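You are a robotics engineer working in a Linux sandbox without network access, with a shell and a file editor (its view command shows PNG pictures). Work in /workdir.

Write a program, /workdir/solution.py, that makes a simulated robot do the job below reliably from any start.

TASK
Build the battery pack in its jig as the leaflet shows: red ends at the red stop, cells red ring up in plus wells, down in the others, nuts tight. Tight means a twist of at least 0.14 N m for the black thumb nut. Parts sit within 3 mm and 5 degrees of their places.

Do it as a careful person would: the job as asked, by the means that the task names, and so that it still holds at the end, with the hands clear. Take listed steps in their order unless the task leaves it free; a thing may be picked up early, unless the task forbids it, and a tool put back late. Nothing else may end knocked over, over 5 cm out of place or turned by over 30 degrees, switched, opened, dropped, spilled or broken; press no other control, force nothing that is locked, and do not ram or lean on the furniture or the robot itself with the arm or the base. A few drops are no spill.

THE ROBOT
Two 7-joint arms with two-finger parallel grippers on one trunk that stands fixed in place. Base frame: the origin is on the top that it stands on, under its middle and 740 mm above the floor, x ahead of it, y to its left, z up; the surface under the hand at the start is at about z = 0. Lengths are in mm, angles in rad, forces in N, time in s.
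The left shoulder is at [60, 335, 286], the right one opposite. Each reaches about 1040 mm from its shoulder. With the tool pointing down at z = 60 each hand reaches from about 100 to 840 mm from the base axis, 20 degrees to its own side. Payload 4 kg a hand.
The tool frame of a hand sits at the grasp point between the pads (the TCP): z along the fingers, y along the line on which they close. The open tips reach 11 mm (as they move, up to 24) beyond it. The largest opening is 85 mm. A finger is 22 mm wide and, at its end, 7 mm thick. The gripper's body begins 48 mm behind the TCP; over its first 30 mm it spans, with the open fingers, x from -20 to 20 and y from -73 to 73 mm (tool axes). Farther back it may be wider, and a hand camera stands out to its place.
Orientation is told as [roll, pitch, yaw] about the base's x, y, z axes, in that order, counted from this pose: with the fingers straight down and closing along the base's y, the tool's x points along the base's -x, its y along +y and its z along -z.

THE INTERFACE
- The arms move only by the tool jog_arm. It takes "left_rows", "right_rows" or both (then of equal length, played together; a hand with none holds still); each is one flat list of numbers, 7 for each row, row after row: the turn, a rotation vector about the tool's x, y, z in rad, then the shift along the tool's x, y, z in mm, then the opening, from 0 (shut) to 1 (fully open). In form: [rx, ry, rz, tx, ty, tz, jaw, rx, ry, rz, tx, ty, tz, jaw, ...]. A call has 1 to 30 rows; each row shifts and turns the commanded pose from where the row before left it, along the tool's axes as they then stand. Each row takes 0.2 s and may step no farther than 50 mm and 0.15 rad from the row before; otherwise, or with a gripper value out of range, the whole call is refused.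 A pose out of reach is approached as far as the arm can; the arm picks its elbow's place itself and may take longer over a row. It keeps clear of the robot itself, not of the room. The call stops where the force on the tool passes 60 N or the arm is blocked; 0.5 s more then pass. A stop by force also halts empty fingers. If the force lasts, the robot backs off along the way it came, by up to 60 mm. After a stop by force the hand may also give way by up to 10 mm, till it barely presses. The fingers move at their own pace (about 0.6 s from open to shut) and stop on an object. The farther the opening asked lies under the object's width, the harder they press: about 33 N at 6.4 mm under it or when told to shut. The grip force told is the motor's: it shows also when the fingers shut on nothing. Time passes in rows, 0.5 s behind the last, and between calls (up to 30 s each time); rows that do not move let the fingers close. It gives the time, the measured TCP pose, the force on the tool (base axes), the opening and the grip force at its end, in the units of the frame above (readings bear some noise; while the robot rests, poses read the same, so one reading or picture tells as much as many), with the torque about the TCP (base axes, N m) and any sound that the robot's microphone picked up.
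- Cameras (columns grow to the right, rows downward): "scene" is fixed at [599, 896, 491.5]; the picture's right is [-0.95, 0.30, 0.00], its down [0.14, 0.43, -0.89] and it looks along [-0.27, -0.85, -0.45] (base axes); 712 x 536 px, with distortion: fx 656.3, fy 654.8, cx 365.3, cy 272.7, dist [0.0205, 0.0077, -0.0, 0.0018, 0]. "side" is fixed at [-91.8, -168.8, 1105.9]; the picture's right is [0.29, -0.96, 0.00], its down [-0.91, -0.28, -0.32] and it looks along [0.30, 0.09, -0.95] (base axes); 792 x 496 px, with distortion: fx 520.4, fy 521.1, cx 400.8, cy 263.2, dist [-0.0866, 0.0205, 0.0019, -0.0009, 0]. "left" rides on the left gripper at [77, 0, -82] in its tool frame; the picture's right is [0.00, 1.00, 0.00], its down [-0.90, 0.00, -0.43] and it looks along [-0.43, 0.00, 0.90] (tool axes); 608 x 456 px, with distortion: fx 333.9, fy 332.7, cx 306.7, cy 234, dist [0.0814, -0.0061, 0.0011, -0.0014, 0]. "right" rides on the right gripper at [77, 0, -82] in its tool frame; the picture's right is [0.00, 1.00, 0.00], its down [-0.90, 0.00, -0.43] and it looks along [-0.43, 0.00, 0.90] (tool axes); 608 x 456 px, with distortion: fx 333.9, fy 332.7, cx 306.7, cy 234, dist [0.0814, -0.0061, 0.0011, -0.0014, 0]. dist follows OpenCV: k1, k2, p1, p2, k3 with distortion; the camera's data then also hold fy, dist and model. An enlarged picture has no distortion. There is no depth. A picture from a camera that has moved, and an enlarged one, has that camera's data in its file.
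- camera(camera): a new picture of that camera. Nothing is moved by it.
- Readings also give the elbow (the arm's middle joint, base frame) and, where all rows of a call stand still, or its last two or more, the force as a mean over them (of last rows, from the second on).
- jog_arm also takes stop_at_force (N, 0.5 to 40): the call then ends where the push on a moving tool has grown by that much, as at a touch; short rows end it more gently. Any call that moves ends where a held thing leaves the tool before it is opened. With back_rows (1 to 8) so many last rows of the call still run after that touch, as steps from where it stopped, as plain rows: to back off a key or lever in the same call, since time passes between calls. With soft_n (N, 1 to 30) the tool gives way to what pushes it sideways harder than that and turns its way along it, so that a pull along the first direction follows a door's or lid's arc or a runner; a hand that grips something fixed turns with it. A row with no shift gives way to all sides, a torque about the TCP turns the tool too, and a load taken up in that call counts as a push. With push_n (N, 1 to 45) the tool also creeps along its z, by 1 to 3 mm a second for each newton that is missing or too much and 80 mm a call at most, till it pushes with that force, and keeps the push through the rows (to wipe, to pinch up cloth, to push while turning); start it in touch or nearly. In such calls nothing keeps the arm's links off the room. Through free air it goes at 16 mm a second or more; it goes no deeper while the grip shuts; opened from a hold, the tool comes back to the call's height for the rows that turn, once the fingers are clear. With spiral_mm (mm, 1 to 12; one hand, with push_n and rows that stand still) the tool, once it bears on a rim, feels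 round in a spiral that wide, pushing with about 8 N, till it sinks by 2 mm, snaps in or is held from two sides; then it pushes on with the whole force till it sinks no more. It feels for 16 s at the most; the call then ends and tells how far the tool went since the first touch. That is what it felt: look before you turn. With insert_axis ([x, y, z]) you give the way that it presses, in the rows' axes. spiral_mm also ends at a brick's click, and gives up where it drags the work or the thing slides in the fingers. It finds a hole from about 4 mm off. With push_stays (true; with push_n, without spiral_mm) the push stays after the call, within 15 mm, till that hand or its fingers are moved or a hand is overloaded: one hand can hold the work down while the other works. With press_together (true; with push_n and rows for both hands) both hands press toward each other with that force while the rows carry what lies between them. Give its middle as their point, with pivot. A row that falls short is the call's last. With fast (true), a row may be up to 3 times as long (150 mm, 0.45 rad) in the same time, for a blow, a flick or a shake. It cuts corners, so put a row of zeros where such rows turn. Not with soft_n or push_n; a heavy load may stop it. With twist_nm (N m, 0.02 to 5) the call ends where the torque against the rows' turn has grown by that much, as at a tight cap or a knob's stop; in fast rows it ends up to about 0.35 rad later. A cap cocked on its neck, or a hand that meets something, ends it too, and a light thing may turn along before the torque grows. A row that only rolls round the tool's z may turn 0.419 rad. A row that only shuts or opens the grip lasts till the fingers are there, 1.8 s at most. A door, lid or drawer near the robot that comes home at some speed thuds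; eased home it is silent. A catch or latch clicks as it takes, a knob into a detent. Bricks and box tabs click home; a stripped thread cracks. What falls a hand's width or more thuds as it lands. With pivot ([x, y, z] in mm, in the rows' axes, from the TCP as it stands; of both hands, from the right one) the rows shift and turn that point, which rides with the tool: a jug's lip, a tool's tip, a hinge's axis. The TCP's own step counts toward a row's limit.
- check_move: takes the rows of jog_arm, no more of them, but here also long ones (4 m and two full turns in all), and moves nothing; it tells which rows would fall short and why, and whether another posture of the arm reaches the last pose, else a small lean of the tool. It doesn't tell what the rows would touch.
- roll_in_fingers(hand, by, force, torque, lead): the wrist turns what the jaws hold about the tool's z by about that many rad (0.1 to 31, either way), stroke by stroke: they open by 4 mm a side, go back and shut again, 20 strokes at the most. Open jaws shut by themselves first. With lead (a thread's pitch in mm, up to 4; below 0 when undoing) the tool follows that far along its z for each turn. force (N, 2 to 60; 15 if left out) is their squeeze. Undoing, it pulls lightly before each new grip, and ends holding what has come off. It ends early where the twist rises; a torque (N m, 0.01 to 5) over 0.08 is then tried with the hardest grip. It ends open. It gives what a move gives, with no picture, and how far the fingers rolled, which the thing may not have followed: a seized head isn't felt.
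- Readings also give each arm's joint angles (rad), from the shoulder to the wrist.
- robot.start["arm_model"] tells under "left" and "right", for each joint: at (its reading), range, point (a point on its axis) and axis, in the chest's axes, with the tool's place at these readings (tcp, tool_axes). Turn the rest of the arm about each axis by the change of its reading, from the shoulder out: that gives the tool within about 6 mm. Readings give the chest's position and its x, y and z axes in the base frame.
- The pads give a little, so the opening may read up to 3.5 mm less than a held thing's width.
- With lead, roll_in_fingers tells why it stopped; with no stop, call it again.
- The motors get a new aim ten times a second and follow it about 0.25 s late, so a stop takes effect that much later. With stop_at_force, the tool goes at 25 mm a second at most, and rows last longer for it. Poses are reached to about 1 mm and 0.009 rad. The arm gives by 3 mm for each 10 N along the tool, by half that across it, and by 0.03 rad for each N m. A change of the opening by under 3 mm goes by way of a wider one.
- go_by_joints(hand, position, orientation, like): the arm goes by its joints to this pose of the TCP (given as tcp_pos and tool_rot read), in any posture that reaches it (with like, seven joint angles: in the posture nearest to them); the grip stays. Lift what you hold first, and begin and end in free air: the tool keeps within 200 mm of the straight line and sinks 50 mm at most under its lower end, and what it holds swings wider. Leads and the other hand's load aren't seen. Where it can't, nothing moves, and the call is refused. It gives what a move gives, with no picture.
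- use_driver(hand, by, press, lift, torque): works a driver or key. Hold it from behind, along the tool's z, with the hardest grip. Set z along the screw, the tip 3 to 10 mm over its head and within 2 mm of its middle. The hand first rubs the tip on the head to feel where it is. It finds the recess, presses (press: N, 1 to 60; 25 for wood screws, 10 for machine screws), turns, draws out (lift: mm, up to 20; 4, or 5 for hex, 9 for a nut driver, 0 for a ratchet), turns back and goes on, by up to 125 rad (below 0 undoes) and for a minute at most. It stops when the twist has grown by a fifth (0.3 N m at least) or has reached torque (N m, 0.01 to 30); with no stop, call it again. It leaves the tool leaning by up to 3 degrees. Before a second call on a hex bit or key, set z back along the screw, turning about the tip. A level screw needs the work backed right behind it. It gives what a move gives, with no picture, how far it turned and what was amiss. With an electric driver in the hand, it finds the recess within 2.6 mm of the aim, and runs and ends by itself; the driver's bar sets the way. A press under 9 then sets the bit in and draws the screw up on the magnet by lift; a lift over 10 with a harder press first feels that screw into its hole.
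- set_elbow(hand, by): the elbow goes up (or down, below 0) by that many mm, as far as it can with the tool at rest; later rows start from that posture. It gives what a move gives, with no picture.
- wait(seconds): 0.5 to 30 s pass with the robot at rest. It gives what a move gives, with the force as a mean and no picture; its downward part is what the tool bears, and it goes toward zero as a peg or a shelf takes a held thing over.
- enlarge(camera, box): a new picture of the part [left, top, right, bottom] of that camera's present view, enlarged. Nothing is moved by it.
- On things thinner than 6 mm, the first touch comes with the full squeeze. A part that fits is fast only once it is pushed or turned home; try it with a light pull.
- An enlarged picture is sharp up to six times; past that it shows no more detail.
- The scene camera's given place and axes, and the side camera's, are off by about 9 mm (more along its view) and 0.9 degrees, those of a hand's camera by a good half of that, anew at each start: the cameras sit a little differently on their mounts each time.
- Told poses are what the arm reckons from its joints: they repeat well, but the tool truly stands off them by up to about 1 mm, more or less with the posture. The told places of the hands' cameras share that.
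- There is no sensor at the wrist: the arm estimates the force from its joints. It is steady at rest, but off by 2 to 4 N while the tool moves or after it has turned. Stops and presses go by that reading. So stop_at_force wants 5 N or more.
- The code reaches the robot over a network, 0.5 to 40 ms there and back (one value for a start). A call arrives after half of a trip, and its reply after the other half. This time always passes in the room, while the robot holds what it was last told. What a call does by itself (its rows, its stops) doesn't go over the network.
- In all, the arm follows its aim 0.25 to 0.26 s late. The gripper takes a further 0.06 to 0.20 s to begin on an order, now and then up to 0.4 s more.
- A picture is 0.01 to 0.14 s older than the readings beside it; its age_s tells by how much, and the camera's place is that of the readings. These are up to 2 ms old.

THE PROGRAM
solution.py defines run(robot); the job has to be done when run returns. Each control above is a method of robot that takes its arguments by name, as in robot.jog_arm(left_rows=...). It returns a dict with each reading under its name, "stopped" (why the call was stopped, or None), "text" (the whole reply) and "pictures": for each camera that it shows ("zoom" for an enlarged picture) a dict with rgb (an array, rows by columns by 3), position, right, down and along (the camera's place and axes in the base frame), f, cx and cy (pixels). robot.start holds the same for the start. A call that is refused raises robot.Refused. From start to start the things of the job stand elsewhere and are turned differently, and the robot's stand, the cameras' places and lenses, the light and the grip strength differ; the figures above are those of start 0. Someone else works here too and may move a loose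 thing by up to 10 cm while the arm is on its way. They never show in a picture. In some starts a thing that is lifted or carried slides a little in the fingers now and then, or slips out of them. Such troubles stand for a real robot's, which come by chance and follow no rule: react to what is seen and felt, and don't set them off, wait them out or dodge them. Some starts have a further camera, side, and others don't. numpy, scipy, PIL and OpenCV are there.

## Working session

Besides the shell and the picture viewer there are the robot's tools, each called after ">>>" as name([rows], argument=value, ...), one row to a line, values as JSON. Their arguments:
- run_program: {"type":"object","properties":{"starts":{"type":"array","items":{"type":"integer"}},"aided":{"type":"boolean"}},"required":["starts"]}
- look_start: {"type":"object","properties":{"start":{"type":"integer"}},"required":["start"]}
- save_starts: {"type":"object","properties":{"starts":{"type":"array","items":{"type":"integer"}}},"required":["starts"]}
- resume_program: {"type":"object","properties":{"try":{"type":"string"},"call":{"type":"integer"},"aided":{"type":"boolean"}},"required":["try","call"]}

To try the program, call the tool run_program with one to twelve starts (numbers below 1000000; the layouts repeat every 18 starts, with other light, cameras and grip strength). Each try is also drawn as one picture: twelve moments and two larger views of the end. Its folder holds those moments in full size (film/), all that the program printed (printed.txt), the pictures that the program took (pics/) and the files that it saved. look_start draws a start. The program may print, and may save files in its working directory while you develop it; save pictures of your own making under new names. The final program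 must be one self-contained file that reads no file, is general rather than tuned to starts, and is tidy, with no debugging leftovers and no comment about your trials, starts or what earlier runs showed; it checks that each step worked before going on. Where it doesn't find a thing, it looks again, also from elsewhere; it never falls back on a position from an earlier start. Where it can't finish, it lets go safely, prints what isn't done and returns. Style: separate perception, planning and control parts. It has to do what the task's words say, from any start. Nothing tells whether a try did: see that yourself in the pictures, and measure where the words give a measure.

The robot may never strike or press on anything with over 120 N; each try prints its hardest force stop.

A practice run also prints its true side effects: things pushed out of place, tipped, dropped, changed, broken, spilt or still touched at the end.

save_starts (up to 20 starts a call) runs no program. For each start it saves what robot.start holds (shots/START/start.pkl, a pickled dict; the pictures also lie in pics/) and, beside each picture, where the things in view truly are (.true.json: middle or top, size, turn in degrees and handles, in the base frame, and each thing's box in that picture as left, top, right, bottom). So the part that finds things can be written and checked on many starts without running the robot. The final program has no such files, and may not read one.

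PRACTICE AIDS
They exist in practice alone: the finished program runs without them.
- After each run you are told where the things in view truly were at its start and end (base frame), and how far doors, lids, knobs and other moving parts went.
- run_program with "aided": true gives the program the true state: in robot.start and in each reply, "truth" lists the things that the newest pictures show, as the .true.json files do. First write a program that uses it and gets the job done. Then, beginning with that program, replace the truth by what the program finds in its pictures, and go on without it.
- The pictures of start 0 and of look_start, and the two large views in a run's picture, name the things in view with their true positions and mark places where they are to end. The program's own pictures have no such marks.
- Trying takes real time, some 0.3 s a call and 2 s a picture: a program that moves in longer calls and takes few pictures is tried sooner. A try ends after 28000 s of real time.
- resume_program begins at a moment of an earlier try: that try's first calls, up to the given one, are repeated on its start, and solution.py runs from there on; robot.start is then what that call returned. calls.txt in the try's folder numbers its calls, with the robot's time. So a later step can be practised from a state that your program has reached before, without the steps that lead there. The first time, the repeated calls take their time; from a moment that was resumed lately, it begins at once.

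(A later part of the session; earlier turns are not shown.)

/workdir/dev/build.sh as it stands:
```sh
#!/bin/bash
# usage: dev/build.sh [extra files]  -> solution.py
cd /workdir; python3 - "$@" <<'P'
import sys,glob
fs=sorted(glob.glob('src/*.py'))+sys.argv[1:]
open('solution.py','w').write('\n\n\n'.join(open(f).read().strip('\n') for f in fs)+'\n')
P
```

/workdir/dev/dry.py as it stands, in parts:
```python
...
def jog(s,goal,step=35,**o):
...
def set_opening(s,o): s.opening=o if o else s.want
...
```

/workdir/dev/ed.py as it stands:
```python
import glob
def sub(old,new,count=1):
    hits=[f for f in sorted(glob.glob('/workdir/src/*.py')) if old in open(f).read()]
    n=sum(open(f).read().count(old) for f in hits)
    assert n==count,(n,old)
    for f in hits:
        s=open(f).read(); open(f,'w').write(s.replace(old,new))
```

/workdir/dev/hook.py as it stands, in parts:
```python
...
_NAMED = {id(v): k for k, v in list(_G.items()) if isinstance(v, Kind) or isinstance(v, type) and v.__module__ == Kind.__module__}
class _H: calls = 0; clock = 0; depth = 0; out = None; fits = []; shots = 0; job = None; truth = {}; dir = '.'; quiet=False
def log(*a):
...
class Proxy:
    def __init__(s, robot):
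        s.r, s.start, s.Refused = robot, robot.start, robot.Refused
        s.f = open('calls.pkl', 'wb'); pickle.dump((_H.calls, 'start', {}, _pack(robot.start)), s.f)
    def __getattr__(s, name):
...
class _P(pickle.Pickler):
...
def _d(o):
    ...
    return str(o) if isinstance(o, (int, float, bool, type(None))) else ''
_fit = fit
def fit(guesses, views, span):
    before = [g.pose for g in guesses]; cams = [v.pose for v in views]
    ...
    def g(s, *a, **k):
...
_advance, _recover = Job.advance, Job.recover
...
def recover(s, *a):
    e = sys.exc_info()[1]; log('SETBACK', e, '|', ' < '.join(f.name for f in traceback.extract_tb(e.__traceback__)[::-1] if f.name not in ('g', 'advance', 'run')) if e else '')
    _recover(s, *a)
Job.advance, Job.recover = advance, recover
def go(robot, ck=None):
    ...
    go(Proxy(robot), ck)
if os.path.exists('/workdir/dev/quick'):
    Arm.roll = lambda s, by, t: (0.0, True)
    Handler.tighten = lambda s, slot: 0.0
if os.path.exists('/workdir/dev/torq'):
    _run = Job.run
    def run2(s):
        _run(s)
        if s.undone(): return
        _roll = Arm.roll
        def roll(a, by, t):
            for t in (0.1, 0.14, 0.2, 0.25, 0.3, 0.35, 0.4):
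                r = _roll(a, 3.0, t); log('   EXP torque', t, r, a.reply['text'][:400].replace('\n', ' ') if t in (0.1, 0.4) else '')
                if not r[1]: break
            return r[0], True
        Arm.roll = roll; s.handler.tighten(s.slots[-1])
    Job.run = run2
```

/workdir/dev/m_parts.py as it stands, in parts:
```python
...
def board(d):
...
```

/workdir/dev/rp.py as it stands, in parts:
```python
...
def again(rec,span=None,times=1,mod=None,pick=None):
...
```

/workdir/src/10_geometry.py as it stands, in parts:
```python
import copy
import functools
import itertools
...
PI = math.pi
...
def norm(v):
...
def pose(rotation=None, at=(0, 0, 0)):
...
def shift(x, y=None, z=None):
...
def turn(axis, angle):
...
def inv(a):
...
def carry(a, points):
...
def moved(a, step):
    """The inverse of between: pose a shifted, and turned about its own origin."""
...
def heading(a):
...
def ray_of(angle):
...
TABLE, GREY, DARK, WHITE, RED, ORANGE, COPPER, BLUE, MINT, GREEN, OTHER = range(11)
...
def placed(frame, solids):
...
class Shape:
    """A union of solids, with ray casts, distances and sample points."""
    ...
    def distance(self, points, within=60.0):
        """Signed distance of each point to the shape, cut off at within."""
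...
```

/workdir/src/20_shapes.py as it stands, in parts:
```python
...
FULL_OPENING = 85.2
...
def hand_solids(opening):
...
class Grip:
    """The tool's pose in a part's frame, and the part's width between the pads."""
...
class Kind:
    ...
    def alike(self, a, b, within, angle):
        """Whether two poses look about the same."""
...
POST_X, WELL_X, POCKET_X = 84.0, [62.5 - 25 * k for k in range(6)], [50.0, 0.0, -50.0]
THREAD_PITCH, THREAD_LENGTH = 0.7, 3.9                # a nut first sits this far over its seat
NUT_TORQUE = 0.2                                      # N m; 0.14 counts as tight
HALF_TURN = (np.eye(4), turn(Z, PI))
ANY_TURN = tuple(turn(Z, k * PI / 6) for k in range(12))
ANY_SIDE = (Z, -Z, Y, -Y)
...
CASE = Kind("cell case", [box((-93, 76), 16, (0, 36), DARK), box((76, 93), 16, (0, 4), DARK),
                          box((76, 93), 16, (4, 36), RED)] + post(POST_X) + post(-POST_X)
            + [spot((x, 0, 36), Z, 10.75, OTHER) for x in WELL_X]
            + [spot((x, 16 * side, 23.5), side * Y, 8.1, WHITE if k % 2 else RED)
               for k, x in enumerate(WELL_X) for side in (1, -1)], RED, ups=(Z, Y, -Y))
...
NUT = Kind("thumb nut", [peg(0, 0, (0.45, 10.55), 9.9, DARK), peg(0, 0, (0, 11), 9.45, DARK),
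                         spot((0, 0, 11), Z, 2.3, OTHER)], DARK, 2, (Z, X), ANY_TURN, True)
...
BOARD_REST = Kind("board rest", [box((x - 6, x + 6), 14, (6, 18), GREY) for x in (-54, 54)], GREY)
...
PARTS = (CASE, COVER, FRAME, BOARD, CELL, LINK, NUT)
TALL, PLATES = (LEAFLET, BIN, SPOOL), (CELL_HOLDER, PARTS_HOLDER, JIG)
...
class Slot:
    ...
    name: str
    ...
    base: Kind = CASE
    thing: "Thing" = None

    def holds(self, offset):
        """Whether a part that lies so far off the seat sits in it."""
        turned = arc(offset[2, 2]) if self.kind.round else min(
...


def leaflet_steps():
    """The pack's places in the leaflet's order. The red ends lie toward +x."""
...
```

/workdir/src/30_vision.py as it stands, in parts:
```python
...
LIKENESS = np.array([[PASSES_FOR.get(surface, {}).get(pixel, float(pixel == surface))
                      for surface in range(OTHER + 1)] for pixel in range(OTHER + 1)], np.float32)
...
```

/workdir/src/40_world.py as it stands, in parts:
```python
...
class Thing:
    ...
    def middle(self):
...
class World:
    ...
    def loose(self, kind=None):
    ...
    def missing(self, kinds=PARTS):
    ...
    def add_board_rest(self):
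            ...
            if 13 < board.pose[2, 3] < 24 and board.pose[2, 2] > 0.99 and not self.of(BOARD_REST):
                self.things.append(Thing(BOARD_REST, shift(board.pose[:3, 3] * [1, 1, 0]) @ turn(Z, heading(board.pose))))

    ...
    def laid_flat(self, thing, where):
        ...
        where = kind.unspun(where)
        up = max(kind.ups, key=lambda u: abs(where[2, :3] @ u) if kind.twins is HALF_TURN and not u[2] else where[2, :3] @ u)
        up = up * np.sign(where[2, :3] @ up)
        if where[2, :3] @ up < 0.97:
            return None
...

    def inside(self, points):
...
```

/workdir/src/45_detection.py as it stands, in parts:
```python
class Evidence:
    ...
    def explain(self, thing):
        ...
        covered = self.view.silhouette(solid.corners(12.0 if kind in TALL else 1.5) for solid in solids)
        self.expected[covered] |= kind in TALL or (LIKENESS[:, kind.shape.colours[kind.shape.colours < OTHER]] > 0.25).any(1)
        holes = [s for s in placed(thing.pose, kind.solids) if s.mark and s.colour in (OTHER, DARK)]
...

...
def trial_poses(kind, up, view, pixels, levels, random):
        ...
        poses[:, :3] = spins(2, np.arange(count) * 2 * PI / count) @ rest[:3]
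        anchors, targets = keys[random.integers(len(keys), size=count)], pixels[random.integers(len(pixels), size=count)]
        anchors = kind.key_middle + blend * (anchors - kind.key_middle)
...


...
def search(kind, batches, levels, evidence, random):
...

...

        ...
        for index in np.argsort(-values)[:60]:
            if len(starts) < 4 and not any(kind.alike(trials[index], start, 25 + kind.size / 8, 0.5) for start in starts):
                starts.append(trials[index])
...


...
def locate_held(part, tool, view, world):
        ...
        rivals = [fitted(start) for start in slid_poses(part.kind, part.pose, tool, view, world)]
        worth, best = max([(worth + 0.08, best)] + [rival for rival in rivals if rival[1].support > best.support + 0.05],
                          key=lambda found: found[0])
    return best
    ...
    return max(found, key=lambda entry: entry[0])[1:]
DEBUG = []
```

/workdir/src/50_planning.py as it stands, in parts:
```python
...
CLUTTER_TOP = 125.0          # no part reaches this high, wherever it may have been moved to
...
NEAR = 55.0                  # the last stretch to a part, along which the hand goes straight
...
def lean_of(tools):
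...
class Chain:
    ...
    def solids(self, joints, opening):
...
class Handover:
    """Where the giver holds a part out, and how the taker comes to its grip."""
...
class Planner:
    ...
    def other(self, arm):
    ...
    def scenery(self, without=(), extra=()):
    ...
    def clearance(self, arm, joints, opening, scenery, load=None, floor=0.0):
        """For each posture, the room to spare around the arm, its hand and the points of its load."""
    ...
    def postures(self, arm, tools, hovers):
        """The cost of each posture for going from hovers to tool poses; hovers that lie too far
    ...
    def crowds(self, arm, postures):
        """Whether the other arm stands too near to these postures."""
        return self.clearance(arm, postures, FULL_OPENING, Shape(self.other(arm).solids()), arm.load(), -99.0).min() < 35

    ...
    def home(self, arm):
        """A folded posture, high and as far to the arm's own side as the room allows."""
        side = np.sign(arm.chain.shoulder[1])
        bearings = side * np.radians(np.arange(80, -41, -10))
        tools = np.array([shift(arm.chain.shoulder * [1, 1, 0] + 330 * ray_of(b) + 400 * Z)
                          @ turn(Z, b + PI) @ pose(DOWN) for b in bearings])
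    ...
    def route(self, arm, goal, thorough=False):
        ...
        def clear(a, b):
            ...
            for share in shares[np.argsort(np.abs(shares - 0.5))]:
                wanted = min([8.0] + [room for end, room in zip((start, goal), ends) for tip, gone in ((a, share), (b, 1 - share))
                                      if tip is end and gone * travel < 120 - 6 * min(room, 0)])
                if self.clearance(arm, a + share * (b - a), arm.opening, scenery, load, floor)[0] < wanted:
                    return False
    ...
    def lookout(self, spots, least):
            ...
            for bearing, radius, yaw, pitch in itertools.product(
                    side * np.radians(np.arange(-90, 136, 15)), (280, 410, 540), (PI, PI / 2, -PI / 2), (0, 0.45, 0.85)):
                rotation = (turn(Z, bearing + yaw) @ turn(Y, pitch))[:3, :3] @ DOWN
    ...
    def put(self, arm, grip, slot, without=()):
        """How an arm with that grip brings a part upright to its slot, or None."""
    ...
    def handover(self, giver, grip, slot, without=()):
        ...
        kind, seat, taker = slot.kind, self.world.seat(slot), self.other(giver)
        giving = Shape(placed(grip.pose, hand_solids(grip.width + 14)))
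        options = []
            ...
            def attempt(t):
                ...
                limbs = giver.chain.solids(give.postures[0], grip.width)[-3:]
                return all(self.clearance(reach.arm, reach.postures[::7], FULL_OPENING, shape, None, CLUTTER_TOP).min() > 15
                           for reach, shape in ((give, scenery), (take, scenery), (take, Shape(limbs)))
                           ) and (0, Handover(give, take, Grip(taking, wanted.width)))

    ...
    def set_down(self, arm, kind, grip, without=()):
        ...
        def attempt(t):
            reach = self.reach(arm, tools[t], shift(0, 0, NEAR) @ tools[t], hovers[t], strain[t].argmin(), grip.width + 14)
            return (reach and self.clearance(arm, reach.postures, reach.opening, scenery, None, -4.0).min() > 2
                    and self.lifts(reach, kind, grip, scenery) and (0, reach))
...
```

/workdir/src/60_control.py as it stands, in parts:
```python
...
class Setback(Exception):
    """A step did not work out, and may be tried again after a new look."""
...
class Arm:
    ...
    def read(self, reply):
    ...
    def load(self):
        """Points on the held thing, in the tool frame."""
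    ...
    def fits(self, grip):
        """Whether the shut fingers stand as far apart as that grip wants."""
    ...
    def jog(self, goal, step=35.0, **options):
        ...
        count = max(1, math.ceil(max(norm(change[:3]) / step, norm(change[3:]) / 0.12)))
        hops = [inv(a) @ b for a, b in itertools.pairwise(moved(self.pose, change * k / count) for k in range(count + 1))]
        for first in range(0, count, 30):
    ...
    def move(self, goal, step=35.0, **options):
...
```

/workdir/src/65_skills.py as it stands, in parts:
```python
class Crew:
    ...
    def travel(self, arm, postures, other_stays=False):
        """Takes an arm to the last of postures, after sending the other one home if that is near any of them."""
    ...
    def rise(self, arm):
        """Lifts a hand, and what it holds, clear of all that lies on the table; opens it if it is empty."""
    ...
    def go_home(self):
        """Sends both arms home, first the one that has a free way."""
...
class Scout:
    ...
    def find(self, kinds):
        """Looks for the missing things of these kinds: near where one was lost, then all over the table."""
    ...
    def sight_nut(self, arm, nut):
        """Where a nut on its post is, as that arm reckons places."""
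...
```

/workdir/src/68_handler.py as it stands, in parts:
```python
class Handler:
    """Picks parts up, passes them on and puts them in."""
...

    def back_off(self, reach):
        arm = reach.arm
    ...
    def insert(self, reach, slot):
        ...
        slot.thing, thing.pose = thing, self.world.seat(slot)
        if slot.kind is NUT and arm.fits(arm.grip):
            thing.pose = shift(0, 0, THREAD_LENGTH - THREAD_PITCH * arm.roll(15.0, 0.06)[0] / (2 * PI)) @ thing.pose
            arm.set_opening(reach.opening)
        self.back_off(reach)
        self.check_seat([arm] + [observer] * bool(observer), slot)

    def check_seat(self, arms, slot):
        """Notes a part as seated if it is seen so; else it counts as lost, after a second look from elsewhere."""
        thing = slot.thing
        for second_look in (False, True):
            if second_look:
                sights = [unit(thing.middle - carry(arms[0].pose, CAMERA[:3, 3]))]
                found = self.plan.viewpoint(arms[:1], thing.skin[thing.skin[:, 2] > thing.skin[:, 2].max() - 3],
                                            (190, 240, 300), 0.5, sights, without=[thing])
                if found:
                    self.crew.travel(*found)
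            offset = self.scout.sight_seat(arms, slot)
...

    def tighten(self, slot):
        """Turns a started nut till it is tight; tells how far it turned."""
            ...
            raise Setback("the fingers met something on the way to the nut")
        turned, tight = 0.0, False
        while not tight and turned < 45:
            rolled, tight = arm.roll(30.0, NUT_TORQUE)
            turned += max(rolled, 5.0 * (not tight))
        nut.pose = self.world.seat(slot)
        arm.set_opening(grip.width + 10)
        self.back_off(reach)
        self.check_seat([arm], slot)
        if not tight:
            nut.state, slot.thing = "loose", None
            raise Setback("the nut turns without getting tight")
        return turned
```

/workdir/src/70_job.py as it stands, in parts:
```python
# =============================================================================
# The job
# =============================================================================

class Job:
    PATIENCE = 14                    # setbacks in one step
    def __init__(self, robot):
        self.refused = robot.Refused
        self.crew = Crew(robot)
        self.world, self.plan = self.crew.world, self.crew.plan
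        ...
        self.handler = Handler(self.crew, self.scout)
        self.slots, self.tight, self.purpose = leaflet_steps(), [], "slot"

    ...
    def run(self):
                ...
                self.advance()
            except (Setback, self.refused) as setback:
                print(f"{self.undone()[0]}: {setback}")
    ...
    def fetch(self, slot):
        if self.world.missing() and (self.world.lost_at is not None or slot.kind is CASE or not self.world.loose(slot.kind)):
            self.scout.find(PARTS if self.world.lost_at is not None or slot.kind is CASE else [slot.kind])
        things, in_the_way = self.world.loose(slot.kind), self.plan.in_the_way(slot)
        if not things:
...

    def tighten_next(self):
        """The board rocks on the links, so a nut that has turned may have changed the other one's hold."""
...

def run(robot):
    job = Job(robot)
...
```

```bash
cd /workdir && cp -r src tmp/src_018 && cat > tmp/e1.py <<'P'
exec(open('dev/ed.py').read())
import re
# --- debugging lines out
s=open('src/45_detection.py').read()
s=''.join(l for l in s.splitlines(True) if 'DEBUG' not in l)
s='''# =============================================================================
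# Perception: finding things in pictures
# =============================================================================

'''+s
open('src/45_detection.py','w').write(s)
for f,t in (('src/65_skills.py','Skills: moving about and looking'),('src/68_handler.py','Skills: handling parts')):
    s=open(f).read(); open(f,'w').write('# '+'='*77+'\n# '+t+'\n# '+'='*77+'\n\n'+s)
# --- long lines
sub('''                self.things.append(Thing(BOARD_REST, shift(board.pose[:3, 3] * [1, 1, 0]) @ turn(Z, heading(board.pose))))''',
'''                under = shift(board.pose[:3, 3] * [1, 1, 0]) @ turn(Z, heading(board.pose))
                self.things.append(Thing(BOARD_REST, under))''')
sub('''        up = max(kind.ups, key=lambda u: abs(where[2, :3] @ u) if kind.twins is HALF_TURN and not u[2] else where[2, :3] @ u)
        up = up * np.sign(where[2, :3] @ up)
''','''        ups = kind.ups + tuple(-up for up in kind.ups if kind.twins is HALF_TURN and not up[2])
        up = max(ups, key=lambda u: where[2, :3] @ u)
        up = up * np.sign(where[2, :3] @ up)
''')
sub('''        self.expected[covered] |= kind in TALL or (LIKENESS[:, kind.shape.colours[kind.shape.colours < OTHER]] > 0.25).any(1)''',
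'''        colours = kind.shape.colours[kind.shape.colours < OTHER]
        self.expected[covered] |= kind in TALL or (LIKENESS[:, colours] > 0.25).any(1)''')
sub('''        anchors, targets = keys[random.integers(len(keys), size=count)], pixels[random.integers(len(pixels), size=count)]''',
'''        anchors, targets = (points[random.integers(len(points), size=count)] for points in (keys, pixels))''')
sub('''            if len(starts) < 4 and not any(kind.alike(trials[index], start, 25 + kind.size / 8, 0.5) for start in starts):''',
'''            if len(starts) < 4 and not any(kind.alike(trials[index], old, 25 + kind.size / 8, 0.5) for old in starts):''')
sub('''        worth, best = max([(worth + 0.08, best)] + [rival for rival in rivals if rival[1].support > best.support + 0.05],
                          key=lambda found: found[0])''','''        rivals = [rival for rival in rivals if rival[1].support > best.support + 0.05]
        worth, best = max([(worth + 0.08, best)] + rivals, key=lambda found: found[0])''')
sub('''        return self.clearance(arm, postures, FULL_OPENING, Shape(self.other(arm).solids()), arm.load(), -99.0).min() < 35''',
'''        other = Shape(self.other(arm).solids())
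        return self.clearance(arm, postures, FULL_OPENING, other, arm.load(), -99.0).min() < 35''')
sub('''                wanted = min([8.0] + [room for end, room in zip((start, goal), ends) for tip, gone in ((a, share), (b, 1 - share))
                                      if tip is end and gone * travel < 120 - 6 * min(room, 0)])''',
'''                wanted = min([8.0] + [room for end, room in zip((start, goal), ends)
                                      for tip, gone in ((a, share), (b, 1 - share))
                                      if tip is end and gone * travel < 120 - 6 * min(room, 0)])''')
sub('''                    side * np.radians(np.arange(-90, 136, 15)), (280, 410, 540), (PI, PI / 2, -PI / 2), (0, 0.45, 0.85)):''',
'''                    bearings, (280, 410, 540), (PI, PI / 2, -PI / 2), (0, 0.45, 0.85)):''')
sub('''            side = np.sign(arm.chain.shoulder[1])
            tools = []
''','''            bearings = np.sign(arm.chain.shoulder[1]) * np.radians(np.arange(-90, 136, 15))
            tools = []
''')
sub('''                return all(self.clearance(reach.arm, reach.postures[::7], FULL_OPENING, shape, None, CLUTTER_TOP).min() > 15
                           for reach, shape in ((give, scenery), (take, scenery), (take, Shape(limbs)))
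                           ) and (0, Handover(give, take, Grip(taking, wanted.width)))''',
'''                rooms = (self.clearance(reach.arm, reach.postures[::7], FULL_OPENING, shape, None, CLUTTER_TOP).min()
                         for reach, shape in ((give, scenery), (take, scenery), (take, Shape(limbs))))
                return all(room > 15 for room in rooms) and (0, Handover(give, take, Grip(taking, wanted.width)))''')
sub('''            reach = self.reach(arm, tools[t], shift(0, 0, NEAR) @ tools[t], hovers[t], strain[t].argmin(), grip.width + 14)''',
'''            reach = self.reach(arm, tools[t], shift(0, 0, NEAR) @ tools[t], hovers[t], strain[t].argmin(),
                               grip.width + 14)''')
sub('''        hops = [inv(a) @ b for a, b in itertools.pairwise(moved(self.pose, change * k / count) for k in range(count + 1))]''',
'''        poses = [moved(self.pose, change * k / count) for k in range(count + 1)]
        hops = [inv(a) @ b for a, b in itertools.pairwise(poses)]''')
sub('''        if self.world.missing() and (self.world.lost_at is not None or slot.kind is CASE or not self.world.loose(slot.kind)):
            self.scout.find(PARTS if self.world.lost_at is not None or slot.kind is CASE else [slot.kind])
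''','''        if self.world.missing() and (self.world.lost_at is not None or slot.kind is CASE):
            self.scout.find(PARTS)
        elif not self.world.loose(slot.kind):
            self.scout.find([slot.kind])
        if slot.kind is NUT and self.adopt_nut(slot):
            return
''')
# --- hand-over: room for the giver's fingers both shut and open
sub('''        giving = Shape(placed(grip.pose, hand_solids(grip.width + 14)))''',
'''        giving = Shape(placed(grip.pose, hand_solids(grip.width) + hand_solids(grip.width + 14)))''')
# --- nuts
sub('''THREAD_PITCH, THREAD_LENGTH = 0.7, 3.9                # a nut first sits this far over its seat
NUT_TORQUE = 0.2                                      # N m; 0.14 counts as tight
''','''THREAD_PITCH, THREAD_LENGTH = 0.7, 3.9                # a nut first sits this far over its seat
THREAD_ANGLE = 2 * PI * THREAD_LENGTH / THREAD_PITCH
NUT_TORQUES = (0.2, 0.2, 0.2, 0.2, 0.18, 0.16)        # N m, asked in turn, as the pads may slip; 0.14 is tight
''')
sub('''    thing: "Thing" = None

    def holds''','''    thing: "Thing" = None
    screwed: float = None            # how far a nut has been turned on its post; None if it is known to be off the thread

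    def holds''')
sub('''        if slot.kind is NUT and arm.fits(arm.grip):
            thing.pose = shift(0, 0, THREAD_LENGTH - THREAD_PITCH * arm.roll(15.0, 0.06)[0] / (2 * PI)) @ thing.pose
            arm.set_opening(reach.opening)
        self.back_off(reach)
        self.check_seat([arm] + [observer] * bool(observer), slot)
''','''        if slot.kind is NUT and arm.fits(arm.grip):
            self.start_nut(arm, slot)
            arm.set_opening(reach.opening)
        self.back_off(reach)
        self.check_seat([arm] + [observer] * bool(observer), slot)

    def start_nut(self, arm, slot):
        """Runs a nut down to just over the cover, which would tilt if one nut pressed on it alone."""
        slot.screwed = 0.0
        for _ in range(2):
            rolled, resists = arm.roll(THREAD_ANGLE / 2 - 2.5, 0.06)
            slot.screwed += rolled
            if resists:
                break
        slot.thing.pose = shift(0, 0, THREAD_LENGTH * (1 - slot.screwed / THREAD_ANGLE)) @ slot.thing.pose
''')
sub('''        turned, tight = 0.0, False
        while not tight and turned < 45:
            rolled, tight = arm.roll(30.0, NUT_TORQUE)
            turned += max(rolled, 5.0 * (not tight))
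        nut.pose = self.world.seat(slot)
        arm.set_opening(grip.width + 10)
        self.back_off(reach)
        self.check_seat([arm], slot)
        if not tight:
            nut.state, slot.thing = "loose", None
            raise Setback("the nut turns without getting tight")
        return turned''','''        turned, tight = 0.0, False
        for torque in NUT_TORQUES:
            rolled, tight = arm.roll(30.0, torque)
            turned += rolled
            if tight:
                break
        slot.screwed = (slot.screwed or 0.0) + turned
        jammed = tight and slot.screwed < THREAD_ANGLE / 2
        if jammed:
            arm.roll(-slot.screwed - PI, 0.3)
        nut.pose = self.world.seat(slot)
        arm.set_opening(grip.width + 10)
        self.back_off(reach)
        if jammed or not tight:
            nut.state, slot.thing, slot.screwed = "loose", None, None
            raise Setback("the nut has not taken the thread")
        return turned''')
s=open('src/70_job.py').read()
a=s.index('    def tighten_next'); b=s.index('def run(robot)')
s=s[:a]+'''    def adopt_nut(self, slot):
        """A nut that has been turned on its post and is seen there again may be on the thread, and is not pulled."""
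        seat = self.world.seat(slot)
        for nut in self.world.loose(NUT) if slot.screwed is not None else []:
            if norm((nut.middle - seat[:3, 3])[:2]) < 5 and nut.middle[2] > seat[2, 3]:
                slot.thing, nut.pose, nut.state = nut, seat, "seated"
                return True
        return False

    def tighten_next(self):
        """The cover rocks, so a nut that has turned far may have changed the other one's hold."""
        nuts = [slot for slot in self.slots if slot.kind is NUT]
        slot = next(slot for slot in reversed(nuts) if slot not in self.tight)
        turned = self.handler.tighten(slot)
        self.rounds += 1
        self.tight = self.tight * (turned < 0.3 * self.rounds) + [slot]

    def note_losses(self):
        for arm in self.crew.arms:
            if arm.held and not arm.fits(arm.grip):
                self.world.things.remove(arm.held)
                self.world.lost_at, arm.held = arm.pose[:3, 3] * [1, 1, 0], None

    def recover(self, setbacks):
        """Takes stock after a setback, and gets the hands clear."""
        self.tight = [slot for slot in self.tight if slot.thing]
        if setbacks % 4 == 0:
            self.purpose = "aside"
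        for _ in range(2):
            self.note_losses()
            with contextlib.suppress(*self.troubles):
                for arm in self.crew.arms:
                    self.crew.rise(arm)
                if setbacks % 3 == 0:
                    self.crew.go_home()
                return
        self.note_losses()

    def finish(self):
        """Puts down what is still held, and takes the hands clear."""
        self.plan.whim = 0.0
        for tries_left in (2, 1, 0):
            try:
                for arm in self.crew.arms:
                    if arm.held and tries_left and (reach := self.plan.set_down(arm, arm.held.kind, arm.grip)):
                        self.handler.set_down(reach)
                    elif arm.held:
                        self.handler.set_down_here(arm)
                self.crew.go_home()
                return
            except self.troubles:
                self.recover(1)


'''+s[b:]
open('src/70_job.py','w').write(s)
sub('''        self.refused = robot.Refused
''','''        self.troubles = (Setback, robot.Refused, ValueError, IndexError, cv2.error)
''')
sub('''self.slots, self.tight, self.purpose = leaflet_steps(), [], "slot"''','''self.slots, self.purpose = leaflet_steps(), "slot"
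        self.tight, self.rounds = [], 0''')
sub('''            except (Setback, self.refused) as setback:''','''            except self.troubles as setback:''')
sub('import copy\n','import contextlib\nimport copy\n')
sub('''    def back_off(self, reach):''','''    def set_down_here(self, arm):
        """Lowers a part straight down till it bears, and lets go of it."""
        arm.jog(shift(0, 0, -arm.pose[2, 3]) @ arm.pose, 4, stop_at_force=7)
        self.let_go(arm, arm.opening + 10)
        self.crew.rise(arm)

    def back_off(self, reach):''')
P
python3 tmp/e1.py && awk 'length>120{print FILENAME": "FNR}' src/*.py; grep -n "DEBUG\|refused\|NUT_TORQUE\b" dev/*.py | cut -c1-170; cat dev/dry.py
```

```text
src/20_shapes.py: 224
dev/hook.py:9:    for d in DEBUG:
dev/hook.py:11:    DEBUG.clear()
dev/hook.py:42:        if isinstance(o, Proxy) or o is getattr(_H.job, 'refused', _H): return 'robot' if isinstance(o, Proxy) else 'refused'
dev/hook.py:46:        def persistent_load(s, k): return robot if k == 'robot' else robot.Refused if k == 'refused' else _G[k]
dev/t_detect.py:23:    W,plan,arms,views,M=survey(n); t=time.process_time(); DEBUG.clear(); detect(W,views,ORDER)
dev/t_detect.py:26:        for d in DEBUG: print('   ',*d)
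# planning-only dry run: python3 dev/dry.py N... [-v]
exec(open('dev/off.py').read())
V='-v' in sys.argv; KINDS={k.name:k for k in SEARCH_ORDER}; CPU={}
def timed(name):
    f=getattr(Planner,name)
    def g(*a,**k):
        t=time.process_time(); r=f(*a,**k); CPU[name]=CPU.get(name,0)+time.process_time()-t; return r
    setattr(Planner,name,g)
for n in('supply','route','put','handover','set_down','viewpoint','in_the_way','grasp'): timed(n)
def jog(s,goal,step=35,**o):
    if o.get('stop_at_force',99)<9: goal=shift(0,0,7 if o['stop_at_force']==8 else 4)@goal
    for k in range(1,5):
        j,st=s.chain.solve(moved(s.pose,between(s.pose,goal)*k/4)[None]); d=np.where(np.isfinite(st[0]),np.abs(j[0]-s.joints).max(1),np.inf)
        if d.min()>1.2: s.short=True; s.stopped=None; LOG.append('SHORT'); return False
        s.joints=j[0,d.argmin()]
    s.pose=goal; s.short=False; return True
def swing_to(s,j,d=0): CPU['swing']=CPU.get('swing',0)+.8+3*np.abs(j-s.joints).max(); s.joints=np.array(j); s.pose=s.chain.forward(j)[2]; return True
def set_opening(s,o): s.opening=o if o else s.want
Arm.jog,Arm.swing_to,Arm.set_opening,Arm.settle=jog,swing_to,set_opening,lambda s:None
Arm.roll=lambda s,by,t:(0.0,True)
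_g=Handler.grip
def grip(s,arm,thing,g): arm.want=g.width; _g(s,arm,thing,g)
Handler.grip=grip
for n in('check_around','check_target','check_again','check_grip','sight_slot','find','look_at'): setattr(Scout,n,lambda *a:None)
Scout.sight_handover=lambda s,g,t:g.part_pose; Scout.sight_seat=lambda s,a,slot:np.eye(4); Scout.sight_nut=lambda s,a,n:n.pose[:3,3]
def wrapm(name,fmt):
    f=getattr(Handler,name)
    def g(s,*a):
        LOG.append(fmt(*a)); V and print(LOG[-1],flush=True); r=f(s,*a)
        if name=='post_observer' and not r: LOG.append('NOOBS')
        return r
    setattr(Handler,name,g)
ln=lambda t:'' if lean_of(t)<.2 else '/%d'%math.degrees(lean_of(t))
wrapm('pick',lambda p:f"{p.thing.kind.name.split()[-1]}:{p.reach.arm.side[0]}{ln(p.reach.tool)}"+('' if p.reach.opening-p.grip.width>20 else '!%d'%(p.reach.opening-p.grip.width))+(f" {p.thing.middle.round()}" if V else ''))
wrapm('insert',lambda r,s:'>'+ln(r.tool)); wrapm('hand_over',lambda h:'H'); wrapm('set_down',lambda r:'DOWN'+ln(r.tool)); wrapm('tighten',lambda s:'T'); wrapm('post_observer',lambda r,s:'')
_r=Planner.route
def route(s,arm,goal,thorough=False):
    r=_r(s,arm,goal,thorough)
    if thorough: LOG.append('RRT%d'%len(r or []))
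    if r is None and thorough and '-r' in sys.argv:
        o=s.other(arm); sc=s.scenery(extra=o.solids()+o.cargo()); J=np.linspace(arm.joints,goal,9)
        print('NOROUTE',arm.side,arm.joints,goal,arm.pose[:3,3].round(),arm.chain.forward(goal)[2][:3,3].round(),'other',o.at_home,o.pose[:3,3].round(),'\n  all',s.clearance(arm,J,arm.opening,sc,arm.load()).round(),'other',s.clearance(arm,J,arm.opening,Shape(o.solids()),arm.load()).round(),'room',s.clearance(arm,J,arm.opening,Shape([]),arm.load()).round(),flush=True)
    return r
Planner.route=route
for n in map(int,[a for a in sys.argv[1:] if a[0]!='-']):
    LOG=[]; CPU.clear(); W,plan,arms,views,M=survey(n); W.things=[Thing(KINDS[k],p) for k,p in load(f'tmp/world{n}.pkl')]; W.floor=0.; W.add_board_rest()
    if len(W.of(NUT))<2: W.things.append(Thing(NUT,P(215,655,5,0,31)))
    J=Job(arms[0].robot); J.crew.arms[:]=arms; J.crew.world=J.world=J.scout.world=J.handler.world=J.plan.world=W
    J.scout.choose_homes(); J.scout.survey=lambda:None; t=time.process_time(); J.run(); J.finish()
    print(n,'DONE' if not J.undone() else 'UNDONE','%.0fs'%(time.process_time()-t),' '.join(l for l in LOG if l),{k:round(v) for k,v in CPU.items() if v>4},flush=True)
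```

```bash
cd /workdir && cat > tmp/e2.py <<'P'
exec(open('dev/ed.py').read())
sub('''    screwed: float = None            # how far a nut has been turned on its post; None if it is known to be off the thread''',
'''    screwed: float = None            # how far a nut has been turned on this post; None while none may be on the thread''')
s=open('src/68_handler.py').read()
a=s.index('    def tighten(self, slot)')
s=s[:a]+'''    def close_in_on_nut(self, slot):
        """Brings a hand's open fingers round a nut on its post, and feels that it is there; returns the reach."""
        nut = slot.thing
        grip = min((g for g in NUT.grips if lean_of(g.pose) < 0.01), key=lambda g: g.cost)
        reaches = [reach for arm in self.crew.arms if (reach := self.plan.put(arm, grip, slot, [nut]))]
        if not reaches:
            raise Setback("no hand reaches the nut")
        reach = min(reaches, key=lambda r: np.abs(r.postures[-1] - r.arm.joints).sum())
        arm = reach.arm
        arm.set_opening(FULL_OPENING)
        self.crew.travel(arm, reach.postures)
        arm.move(reach.near)
        tool = pose(reach.tool[:3, :3], self.scout.sight_nut(arm, nut) + grip.pose[:3, 3])
        arm.set_opening(grip.width + 10)
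        arm.move(shift(0, 0, 14) @ tool)
        arm.jog(tool, 3, stop_at_force=10)
        if arm.pose[2, 3] > tool[2, 3] + 3:
            raise Setback("the fingers met something on the way to the nut")
        arm.set_opening(grip.width - 8)
        there = arm.fits(grip)
        arm.set_opening(reach.opening)
        if not there:
            self.world.things.remove(nut)
            self.world.lost_at, slot.thing, slot.screwed = nut.middle, None, None
            raise Setback("the nut is not on its post")
        return reach

    def tighten(self, slot):
        """Turns a started nut till it is tight; tells how far it turned. One that jams is undone again."""
        nut, reach = slot.thing, self.close_in_on_nut(slot)
        arm, turned, tight = reach.arm, 0.0, False
        for torque in NUT_TORQUES:
            rolled, tight = arm.roll(30.0, torque)
            turned += rolled
            if tight:
                break
        slot.screwed = (slot.screwed or 0.0) + turned
        jammed = tight and slot.screwed < THREAD_ANGLE / 4
        if jammed:
            arm.roll(-slot.screwed - PI, 0.3)
        nut.pose = self.world.seat(slot)
        arm.set_opening(reach.opening + 2)
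        self.back_off(reach)
        if jammed or not tight:
            nut.state, slot.thing, slot.screwed = "loose", None, None
            raise Setback("the nut has not taken the thread")
        return turned
'''
open('src/68_handler.py','w').write(s)
sub('''        slot = next(slot for slot in reversed(nuts) if slot not in self.tight)
''','''        slot = min((slot for slot in reversed(nuts) if slot not in self.tight), key=lambda s: round(s.screwed or 0))
''')
h=open('dev/hook.py').read()
h=h.replace("class _H:","DEBUG = []\nclass _H: refused = object()\nclass _H(_H):")
h=h.replace("o is getattr(_H.job, 'refused', _H)","o is _H.refused")
h=h.replace("        s.r, s.start, s.Refused = robot, robot.start, robot.Refused\n","        s.r, s.start, s.Refused = robot, robot.start, robot.Refused; _H.refused = robot.Refused\n")
h=h.replace("_fit = fit\n","""_appraise = appraise
def appraise(thing, score, evidence, world):
    w = _appraise(thing, score, evidence, world); DEBUG.append((_d(thing), 'sc', round(score, 2), len(evidence), round(w, 2))); return w
_fit = fit
""")
h=h[:h.index("if os.path.exists('/workdir/dev/quick')")]+'''if os.path.exists('/workdir/dev/quick'):
    Arm.roll = lambda s, by, t: (0.0, True)
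    Handler.tighten = lambda s, slot: 0.0
if os.path.exists('/workdir/dev/fake'):
    _pick = Handler.pick; _rng = np.random.default_rng(int(open('/workdir/dev/fake').read() or 0)); _faked = []
    _supply = Planner.supply
    def supply(s, things, slot):
        if slot.kind not in _faked and (p := _supply(s, things, slot)):
            _faked.append(slot.kind); t = p.thing; old = t.pose
            for _ in range(60):
                m = t.middle * [1, 1, 0]; t.pose = shift(_rng.uniform(25, 100) * ray_of(_rng.uniform(0, 7))) @ shift(m) @ turn(Z, _rng.uniform(-.5, .5)) @ shift(-m) @ old
                if s.scenery([t]).distance(t.skin).min() > -1.5 and s.world.inside(t.skin).min() > 60 and (q := _supply(s, [t], slot)):
                    log('FAKE', _d(t), 'truly', carry(old, t.kind.middle).round()); return q
                t.pose = old
        return _supply(s, things, slot)
    Planner.supply = supply
'''
h=h.replace("    _recover(s, *a)\n","    if e is not None and not isinstance(e, (Setback, _H.refused)): log('BUG', traceback.format_exc())\n    _recover(s, *a)\n")
open('dev/hook.py','w').write(h)
t=open('dev/t_detect.py').read(); print(t)
P
python3 tmp/e2.py; awk 'length>120{print FILENAME": "FNR}' src/*.py; cat dev/off.py | head -30; cat dev/all_dry.sh; cat dev/odd.py
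```

```text
exec(open('dev/off.py').read())
ORDER=SEARCH_ORDER
def centre(t):
    k=t.kind.skin; return carry(t.pose,(k.min(0)+k.max(0))/2)
def compare(n,W):
    out=[]; left=list(W.things); worst=0
    for k,t in truth(n):
        c=[x for x in left if x.kind is k]; b=min(c,key=lambda x:norm(centre(x)-t['centre'])) if c else None
        if b is None or norm(centre(b)-t['centre'])>40: out.append(f"MISS {k.name} {t['centre']}"); continue
        left.remove(b); e=centre(b)-t['centre']; tilt=math.degrees(math.acos(np.clip(b.pose[2,2],-1,1)))
        dy=math.degrees(wrap(heading(b.pose)-math.radians(t['yaw'])))
        if k in(FRAME,COVER,LINK,PARTS_HOLDER,BIN,CELL_HOLDER): dy=(dy+90)%180-90
        if k is LEAFLET and norm(e)<18: continue
        if k is PARTS_HOLDER: e[2]=0
        if k in(BIN,CELL_HOLDER,PARTS_HOLDER): dy=(dy+45)%90-45
        if k.round: dy=0
        if norm(e)>(3 if k in PARTS else 6) or abs(dy)>3 or abs(tilt-t['tilt'])>(4 if k.size>100 else 8): out.append(f"{k.name} {np.round(e)} yaw{dy:.0f} tilt {tilt:.0f}/{t['tilt']}")
    out+=[f"EXTRA {x.kind.name} {centre(x).round()}" for x in left if x.kind in PARTS]
    out+=[f"NO {k.name}" for k in ORDER if not W.of(k) and k not in PARTS]
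    return out
if __name__=='__main__':
  for n in map(int,[a for a in sys.argv[1:] if a[0]!='-']):
    W,plan,arms,views,M=survey(n); t=time.process_time(); DEBUG.clear(); detect(W,views,ORDER)
    print(n,'%.0fs'%(time.process_time()-t),'; '.join(compare(n,W)),flush=True); pickle.dump([(t.kind.name,t.pose) for t in W.things],open(f'tmp/world{n}.pkl','wb'))
    if '-v' in sys.argv:
        for d in DEBUG: print('   ',*d)
    if '-p' in sys.argv:
        for v in views: v.blockers=Shape(v.robot)
        sheet([overlay(v,[Guess(t.kind.shape,t.pose,None) for t in W.things]) for v in views[:9]],3,'tmp/a.png')

import glob,pickle,warnings
for f in sorted(glob.glob('/workdir/src/*.py')): exec(compile(open(f).read(),f,'exec'))
exec(open('/workdir/dev/tools.py').read())
def P(x,y,z,yaw=0,pitch=0): return shift(x,y,z)@turn(Z,math.radians(yaw))@turn(Y,math.radians(pitch))
class FakeRobot:
    class Refused(Exception): pass
    def __init__(s,n): s.start=load(f'/workdir/shots/{n}/start.pkl')
    def camera(s,camera): return s.start
import os
NAMES={'case':CASE,'frame':FRAME,'board':BOARD,'cover':COVER,'cell':CELL,'link':LINK,'nut':NUT,'leaflet':LEAFLET,'bin':BIN,'reel':SPOOL}
def truth(n):
    T={}
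    for f in glob.glob(f'/workdir/shots/{n%18}/pics/*.true.json')+glob.glob(f'/workdir/shots/{n%18+18}/pics/*.true.json'):
        d=json.load(open(f)); d=d if isinstance(d,list) else d.get('things',d)
        for t in d:
            k=CELL_HOLDER if t['name']=='cell holder' else PARTS_HOLDER if 'holder' in t['name'] else NAMES[t['name'].split()[-1]]
            if not any(k is a and norm(np.subtract(c,t['centre']))<6 for a,c in T): T[(k,tuple(t['centre']))]=t
    return [(k,t) for (k,_),t in T.items()]
def survey(n,cache=True):
    d=load(glob.glob(f'/workdir/runs/01[123]_start{n}/survey.pkl')[0]); r=FakeRobot.__new__(FakeRobot); r.start=d['start']
    arms=[Arm(r,s) for s in('left','right')]; W=World(d['ground']); plan=Planner(W,arms); views=[]
    tones={a.side:np.median([t for t in (table_tone(r['shot']['rgb']) for r in d['views'] if r['side']==a.side) if t is not None][:9],axis=0) for a in arms}
    f=f'/workdir/tmp/mount{n}.pkl'
    if cache and os.path.exists(f): M=load(f)
    else:
        M={s:camera_mount([(View(r['shot'],tones[s]),[View(p,tones[s]) for p in r['fingers']]) for r in d['views'] if r['side']==s and r['fingers']]) for s in tones}; pickle.dump(M,open(f,'wb'))
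    for a in arms: a.mount=M[a.side][1]; a.tones=[tones[a.side]]
    for k,r in enumerate(d['views']):
        for a,st in zip(arms,r['state']): a.pose,a.joints,a.opening=st
        v=View(r['shot'],tones[r['side']],M[r['side']][1],k); v.robot=[s for a in arms for s in a.solids()]+plan.fixtures(); W.chart(v); views.append(v)
export OMP_NUM_THREADS=1; cd /workdir; (timeout 550 python3 dev/dry.py 0 1 2 3 4 5 6 7 8 > tmp/y1.txt 2>&1 & timeout 550 python3 dev/dry.py 9 10 11 12 13 14 15 16 17 > tmp/y2.txt 2>&1; wait); cat tmp/y1.txt tmp/y2.txt | uniq -c | cut -c6-420
# python3 dev/odd.py RUN : only the notable lines of a log
import sys,re,glob
for d in sorted(glob.glob(f'/workdir/runs/{sys.argv[1]}*')):
    print('==',d.split('/')[-1]); ctx=''; step=''; seq=[]
    def flush():
        global seq
        if seq: print('     ',' '.join(seq)); seq=[]
    for l in open(d+'/log.txt',errors='replace'):
        m=re.match(r' *(\d+) +(\d+) +(.*)',l)
        if not m:
            if not l.startswith('      .'): print(l.rstrip()[:200])
            continue
        c,t,s=m.groups(); w=s.split()[0] if s.split() else ''
        if w in('pick','insert','set_down','hand_over','tighten','find','look_at'):
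            step=s; k=re.match(r'pick (?:\w+ )*(\w+)@.*\^(\d+) (.).*/(\d+) op',s)
            seq.append(f"{k[1]}{'^'+k[2] if int(k[2])>8 else ''}:{k[3]}{'/'+k[4] if int(k[4])>8 else ''}" if k else {'insert':'>','set_down':'DOWN','hand_over':'H','tighten':'T'}.get(w,w)); continue
        if w.startswith(('check_','sight_')): ctx=w; continue
        odd=w in('SETBACK','END') or (w=='!' and 'changed by as much' not in s)
        if w=='fit':
            sups=[float(x) for x in re.findall(r'sup ([\d.]+)',s)]; v=[[float(x) for x in q.split()] for q in re.findall(r'\[(.*?)\]',s)]
            odd=min(sups)<0.62 or any(max(map(abs,q[:3]))>3.5 for q in v)
        if w=='height':
            h=float(s.split()[3]); odd=abs(h-3.3*('nut' in step))>(0.5 if 'nut' in step else 1.3) or 'nut' in step
        if w=='->' and ctx=='sight_seat':
            q=re.findall(r'\[(.*?)\]',s); v=[float(x) for x in q[0].split()] if q else None
            odd=not v or max(abs(v[0]),abs(v[1]))>1.3 or (abs(v[2])>1.5 and 'nut' not in step)
        if odd:
            flush(); s=re.sub(r'; the commanded pose.*?(\{|$)',' ',s).replace('hand out of reach, approached as far as the arm can','')
            print(c,t,f'({ctx})' if w in('fit','->') else '',re.sub(r' +',' ',s)[:210],('| '+step[:70]) if w=='SETBACK' else '')
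```

```bash
cd /workdir && sed -i 's/^Arm.roll=.*/Arm.roll=lambda s,by,t:(15.0,False) if t<.1 else (0.1,True)/; s/s.opening=o if o else s.want/s.opening=20 if o==12 else o if o else s.want/' dev/dry.py && sed -i 's/^ORDER=SEARCH_ORDER/ORDER=SEARCH_ORDER; DEBUG=[]/' dev/t_detect.py && sed -i "s/odd=w in('SETBACK','END')/odd=w in('SETBACK','END','FAKE','BUG')/" dev/odd.py && cat tmp/y1.txt tmp/y2.txt > tmp/y_old.txt; bash dev/all_dry.sh
```

```text
 1 0 DONE 19s case:r > cell:l > cell:l > cell:l > cell:l H > cell:l H > cell:r H > frame:l > link:l > link:l > link:l/31 DOWN/45 link:r > board:l > cover:l > nut:r > nut:r > T T {'supply': 5, 'route': 7, 'swing': 335, 'viewpoint': 5, 'handover': 4}
 1 1 DONE 34s frame:l DOWN cell:l/36 DOWN/45 case:l > cell:l > cell:l > cell:l > cell:l H > cell:l H > cell:l H > frame:r > link:l > link:r > link:r/17 > board:l > cover:l > nut:r/30 DOWN/29 nut:r > nut:r/30 DOWN/29 nut:l > T T {'grasp': 6, 'set_down': 6, 'route': 9, 'swing': 346, 'supply': 14, 'viewpoint': 8, 'handover': 8}
 1 2 DONE 29s case:r > cell:r > cell:l > cell:l > cell:l H > cell:l H > cell:r H > frame:r > link:l > link:l > link:r/19 >/15 board:l > cover:l > nut:r > nut:r/30 DOWN/29 nut:r > T T {'grasp': 7, 'supply': 14, 'route': 7, 'swing': 348, 'viewpoint': 5, 'handover': 8}
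 1 3 DONE 25s case:r > cell:l > cell:l > cell:l > cell:l H > cell:r H > cell:l/14 H > frame:r > link:l > link:r > link:l/44 DOWN/45 link:r > board:l > cover:l > nut:r > nut:r/15 DOWN/14 nut:r > T T {'supply': 8, 'route': 11, 'swing': 345, 'viewpoint': 9, 'handover': 4}
 1 4 DONE 26s case:l > cell:l > cell:l > cell:l > cell:l H > cell:l H > cell:l H > frame:r > link:l > link:r/14 >/15 link:l/30!14 >/30 board:l > cover:r > nut:r > nut:l/14 DOWN/14 nut:l > T T {'supply': 9, 'route': 10, 'swing': 330, 'viewpoint': 9, 'handover': 7}
 1 5 DONE 142s case:l/13 >/15 cell:l > cell:l > cell:r > cell:r/14 H > cell:r/14 H > cell:r/15 H > frame:l/14 >/15 link:l > link:l > link:r/29 >/30 board:l/15 >/14 cover:r > nut:l > nut:l > T T {'put': 5, 'supply': 123, 'route': 4, 'swing': 329, 'handover': 131}
 1 6 DONE 80s frame:l DOWN case:r > cell:r > cell:r > cell:l > cell:l H > cell:r DOWN cell:l H > cell:r/15 RRT3 H > frame:l > link:l > link:l > link:l > board:r > cover:r > nut:r/29 DOWN/29 nut:r > nut:r/29 DOWN/29 nut:r > T T {'grasp': 6, 'set_down': 16, 'route': 4, 'swing': 402, 'supply': 48, 'handover': 49}
 1 7 DONE 13s link:l DOWN case:r > cell:l > cell:l > cell:l > cell:l H > cell:r H > cell:l H > frame:r > link:r > link:r > link:r > board:l > cover:l > nut:r > nut:r > T T {'route': 6, 'swing': 346, 'viewpoint': 5}
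 1 8 DONE 16s case:r > cell:l > cell:l > cell:l > cell:r H > cell:r H > cell:l H > frame:l > link:l > link:r > link:r > board:l > cover:l > nut:r > nut:l/44 DOWN/45 nut:r > T T {'supply': 6, 'route': 4, 'swing': 335, 'handover': 5}
 1 9 DONE 29s frame:l DOWN case:r > cell:l > cell:l > cell:l > cell:l H > cell:l H > cell:l H > frame:r > link:l > link:l > link:l/45 DOWN/45 link:l/29 DOWN/49 link:l > board:l > cover:l > nut:l > nut:r/30 DOWN/29 nut:r > T T {'grasp': 5, 'set_down': 5, 'route': 7, 'swing': 378, 'supply': 11, 'viewpoint': 6, 'handover': 8}
 1 10 DONE 27s link:l DOWN case:l > cell:l > cell:l > cell:l > cell:l H RRT3 > cell:r H > cell:l H > frame:l > link:l > link:l > link:l > board:l > cover:r > nut:r > nut:l/15 DOWN/14 nut:l > T T {'grasp': 7, 'route': 8, 'swing': 329, 'supply': 11, 'viewpoint': 6, 'handover': 5}
 1 11 DONE 41s frame:l DOWN case:r > cell:r > cell:r > cell:l > cell:l H > cell:r H > cell:l H > frame:r > link:l/14 >/15 link:l/14 >/15 link:r/29 >/30 board:r!14 > cover:r > nut:r > nut:l > T T {'grasp': 4, 'route': 9, 'swing': 336, 'supply': 18, 'viewpoint': 8, 'handover': 21}
 1 12 DONE 25s link:r/15 DOWN/14 case:r > cell:l > cell:l > cell:l > cell:l H > cell:l H > cell:l/15 H > frame:r > link:r > link:l > link:l/14 >/15 board:l > cover:l > nut:r > nut:r/14 DOWN/14 nut:r > T T {'grasp': 5, 'set_down': 5, 'route': 6, 'swing': 315, 'supply': 9, 'viewpoint': 5, 'handover': 5}
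 1 13 DONE 25s link:r DOWN case:l > cell:l > cell:l > cell:l > cell:l H > cell:l H RRT2 > cell:r/15 H > frame:r > link:r > link:l > link:l > board:l > cover:l > nut:r/14 DOWN/14 nut:r > nut:r/15 DOWN/14 nut:r > T T {'grasp': 5, 'route': 6, 'swing': 411, 'supply': 10, 'handover': 5}
 1 14 DONE 31s cell:l DOWN case:l > cell:l > cell:l > cell:l > cell:l H > cell:l H > cell:r H > frame:r > link:l > link:l > link:r/14 >/15 board:l RRT2 > cover:l > nut:l > nut:l/29 DOWN/29 nut:r > T T {'route': 11, 'swing': 357, 'supply': 10, 'viewpoint': 9, 'handover': 13}
 1 15 DONE 32s link:l DOWN case:l > cell:l > cell:l > cell:l > cell:l H > cell:l H > cell:r H > frame:l/16 > link:l > link:r > link:r > board:l > cover:l/17 >/14 nut:r/30 RRT2 DOWN/29 nut:r > nut:l/44 DOWN/45 nut:r > T T {'grasp': 4, 'set_down': 6, 'route': 10, 'swing': 363, 'supply': 11, 'viewpoint': 8, 'handover': 6}
 1 16 DONE 33s frame:r DOWN case:r > cell:r > cell:l > cell:l > cell:l H > cell:l H > cell:l/15 H RRT2 > frame:r > link:l > link:l > link:l!9 > board:l > cover:l > nut:l/15 > nut:l/14 DOWN/14 nut:l > T T {'route': 6, 'swing': 349, 'supply': 19, 'viewpoint': 4, 'handover': 17}
 1 17 DONE 25s case:r > cell:r > cell:r > cell:r > cell:l H > cell:r H > cell:l H > frame:r > link:l/14 >/14 link:l > link:l/30 DOWN/49 link:r > board:r > cover:r/12 >/14 nut:r > nut:l > T T {'supply': 7, 'route': 9, 'swing': 359, 'viewpoint': 8, 'handover': 8}
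```

```bash
cd /workdir && echo 1 > dev/fake && dev/build.sh dev/hook.py && python3 -c "import ast;ast.parse(open('solution.py').read())"
```

```text
(no output)
```

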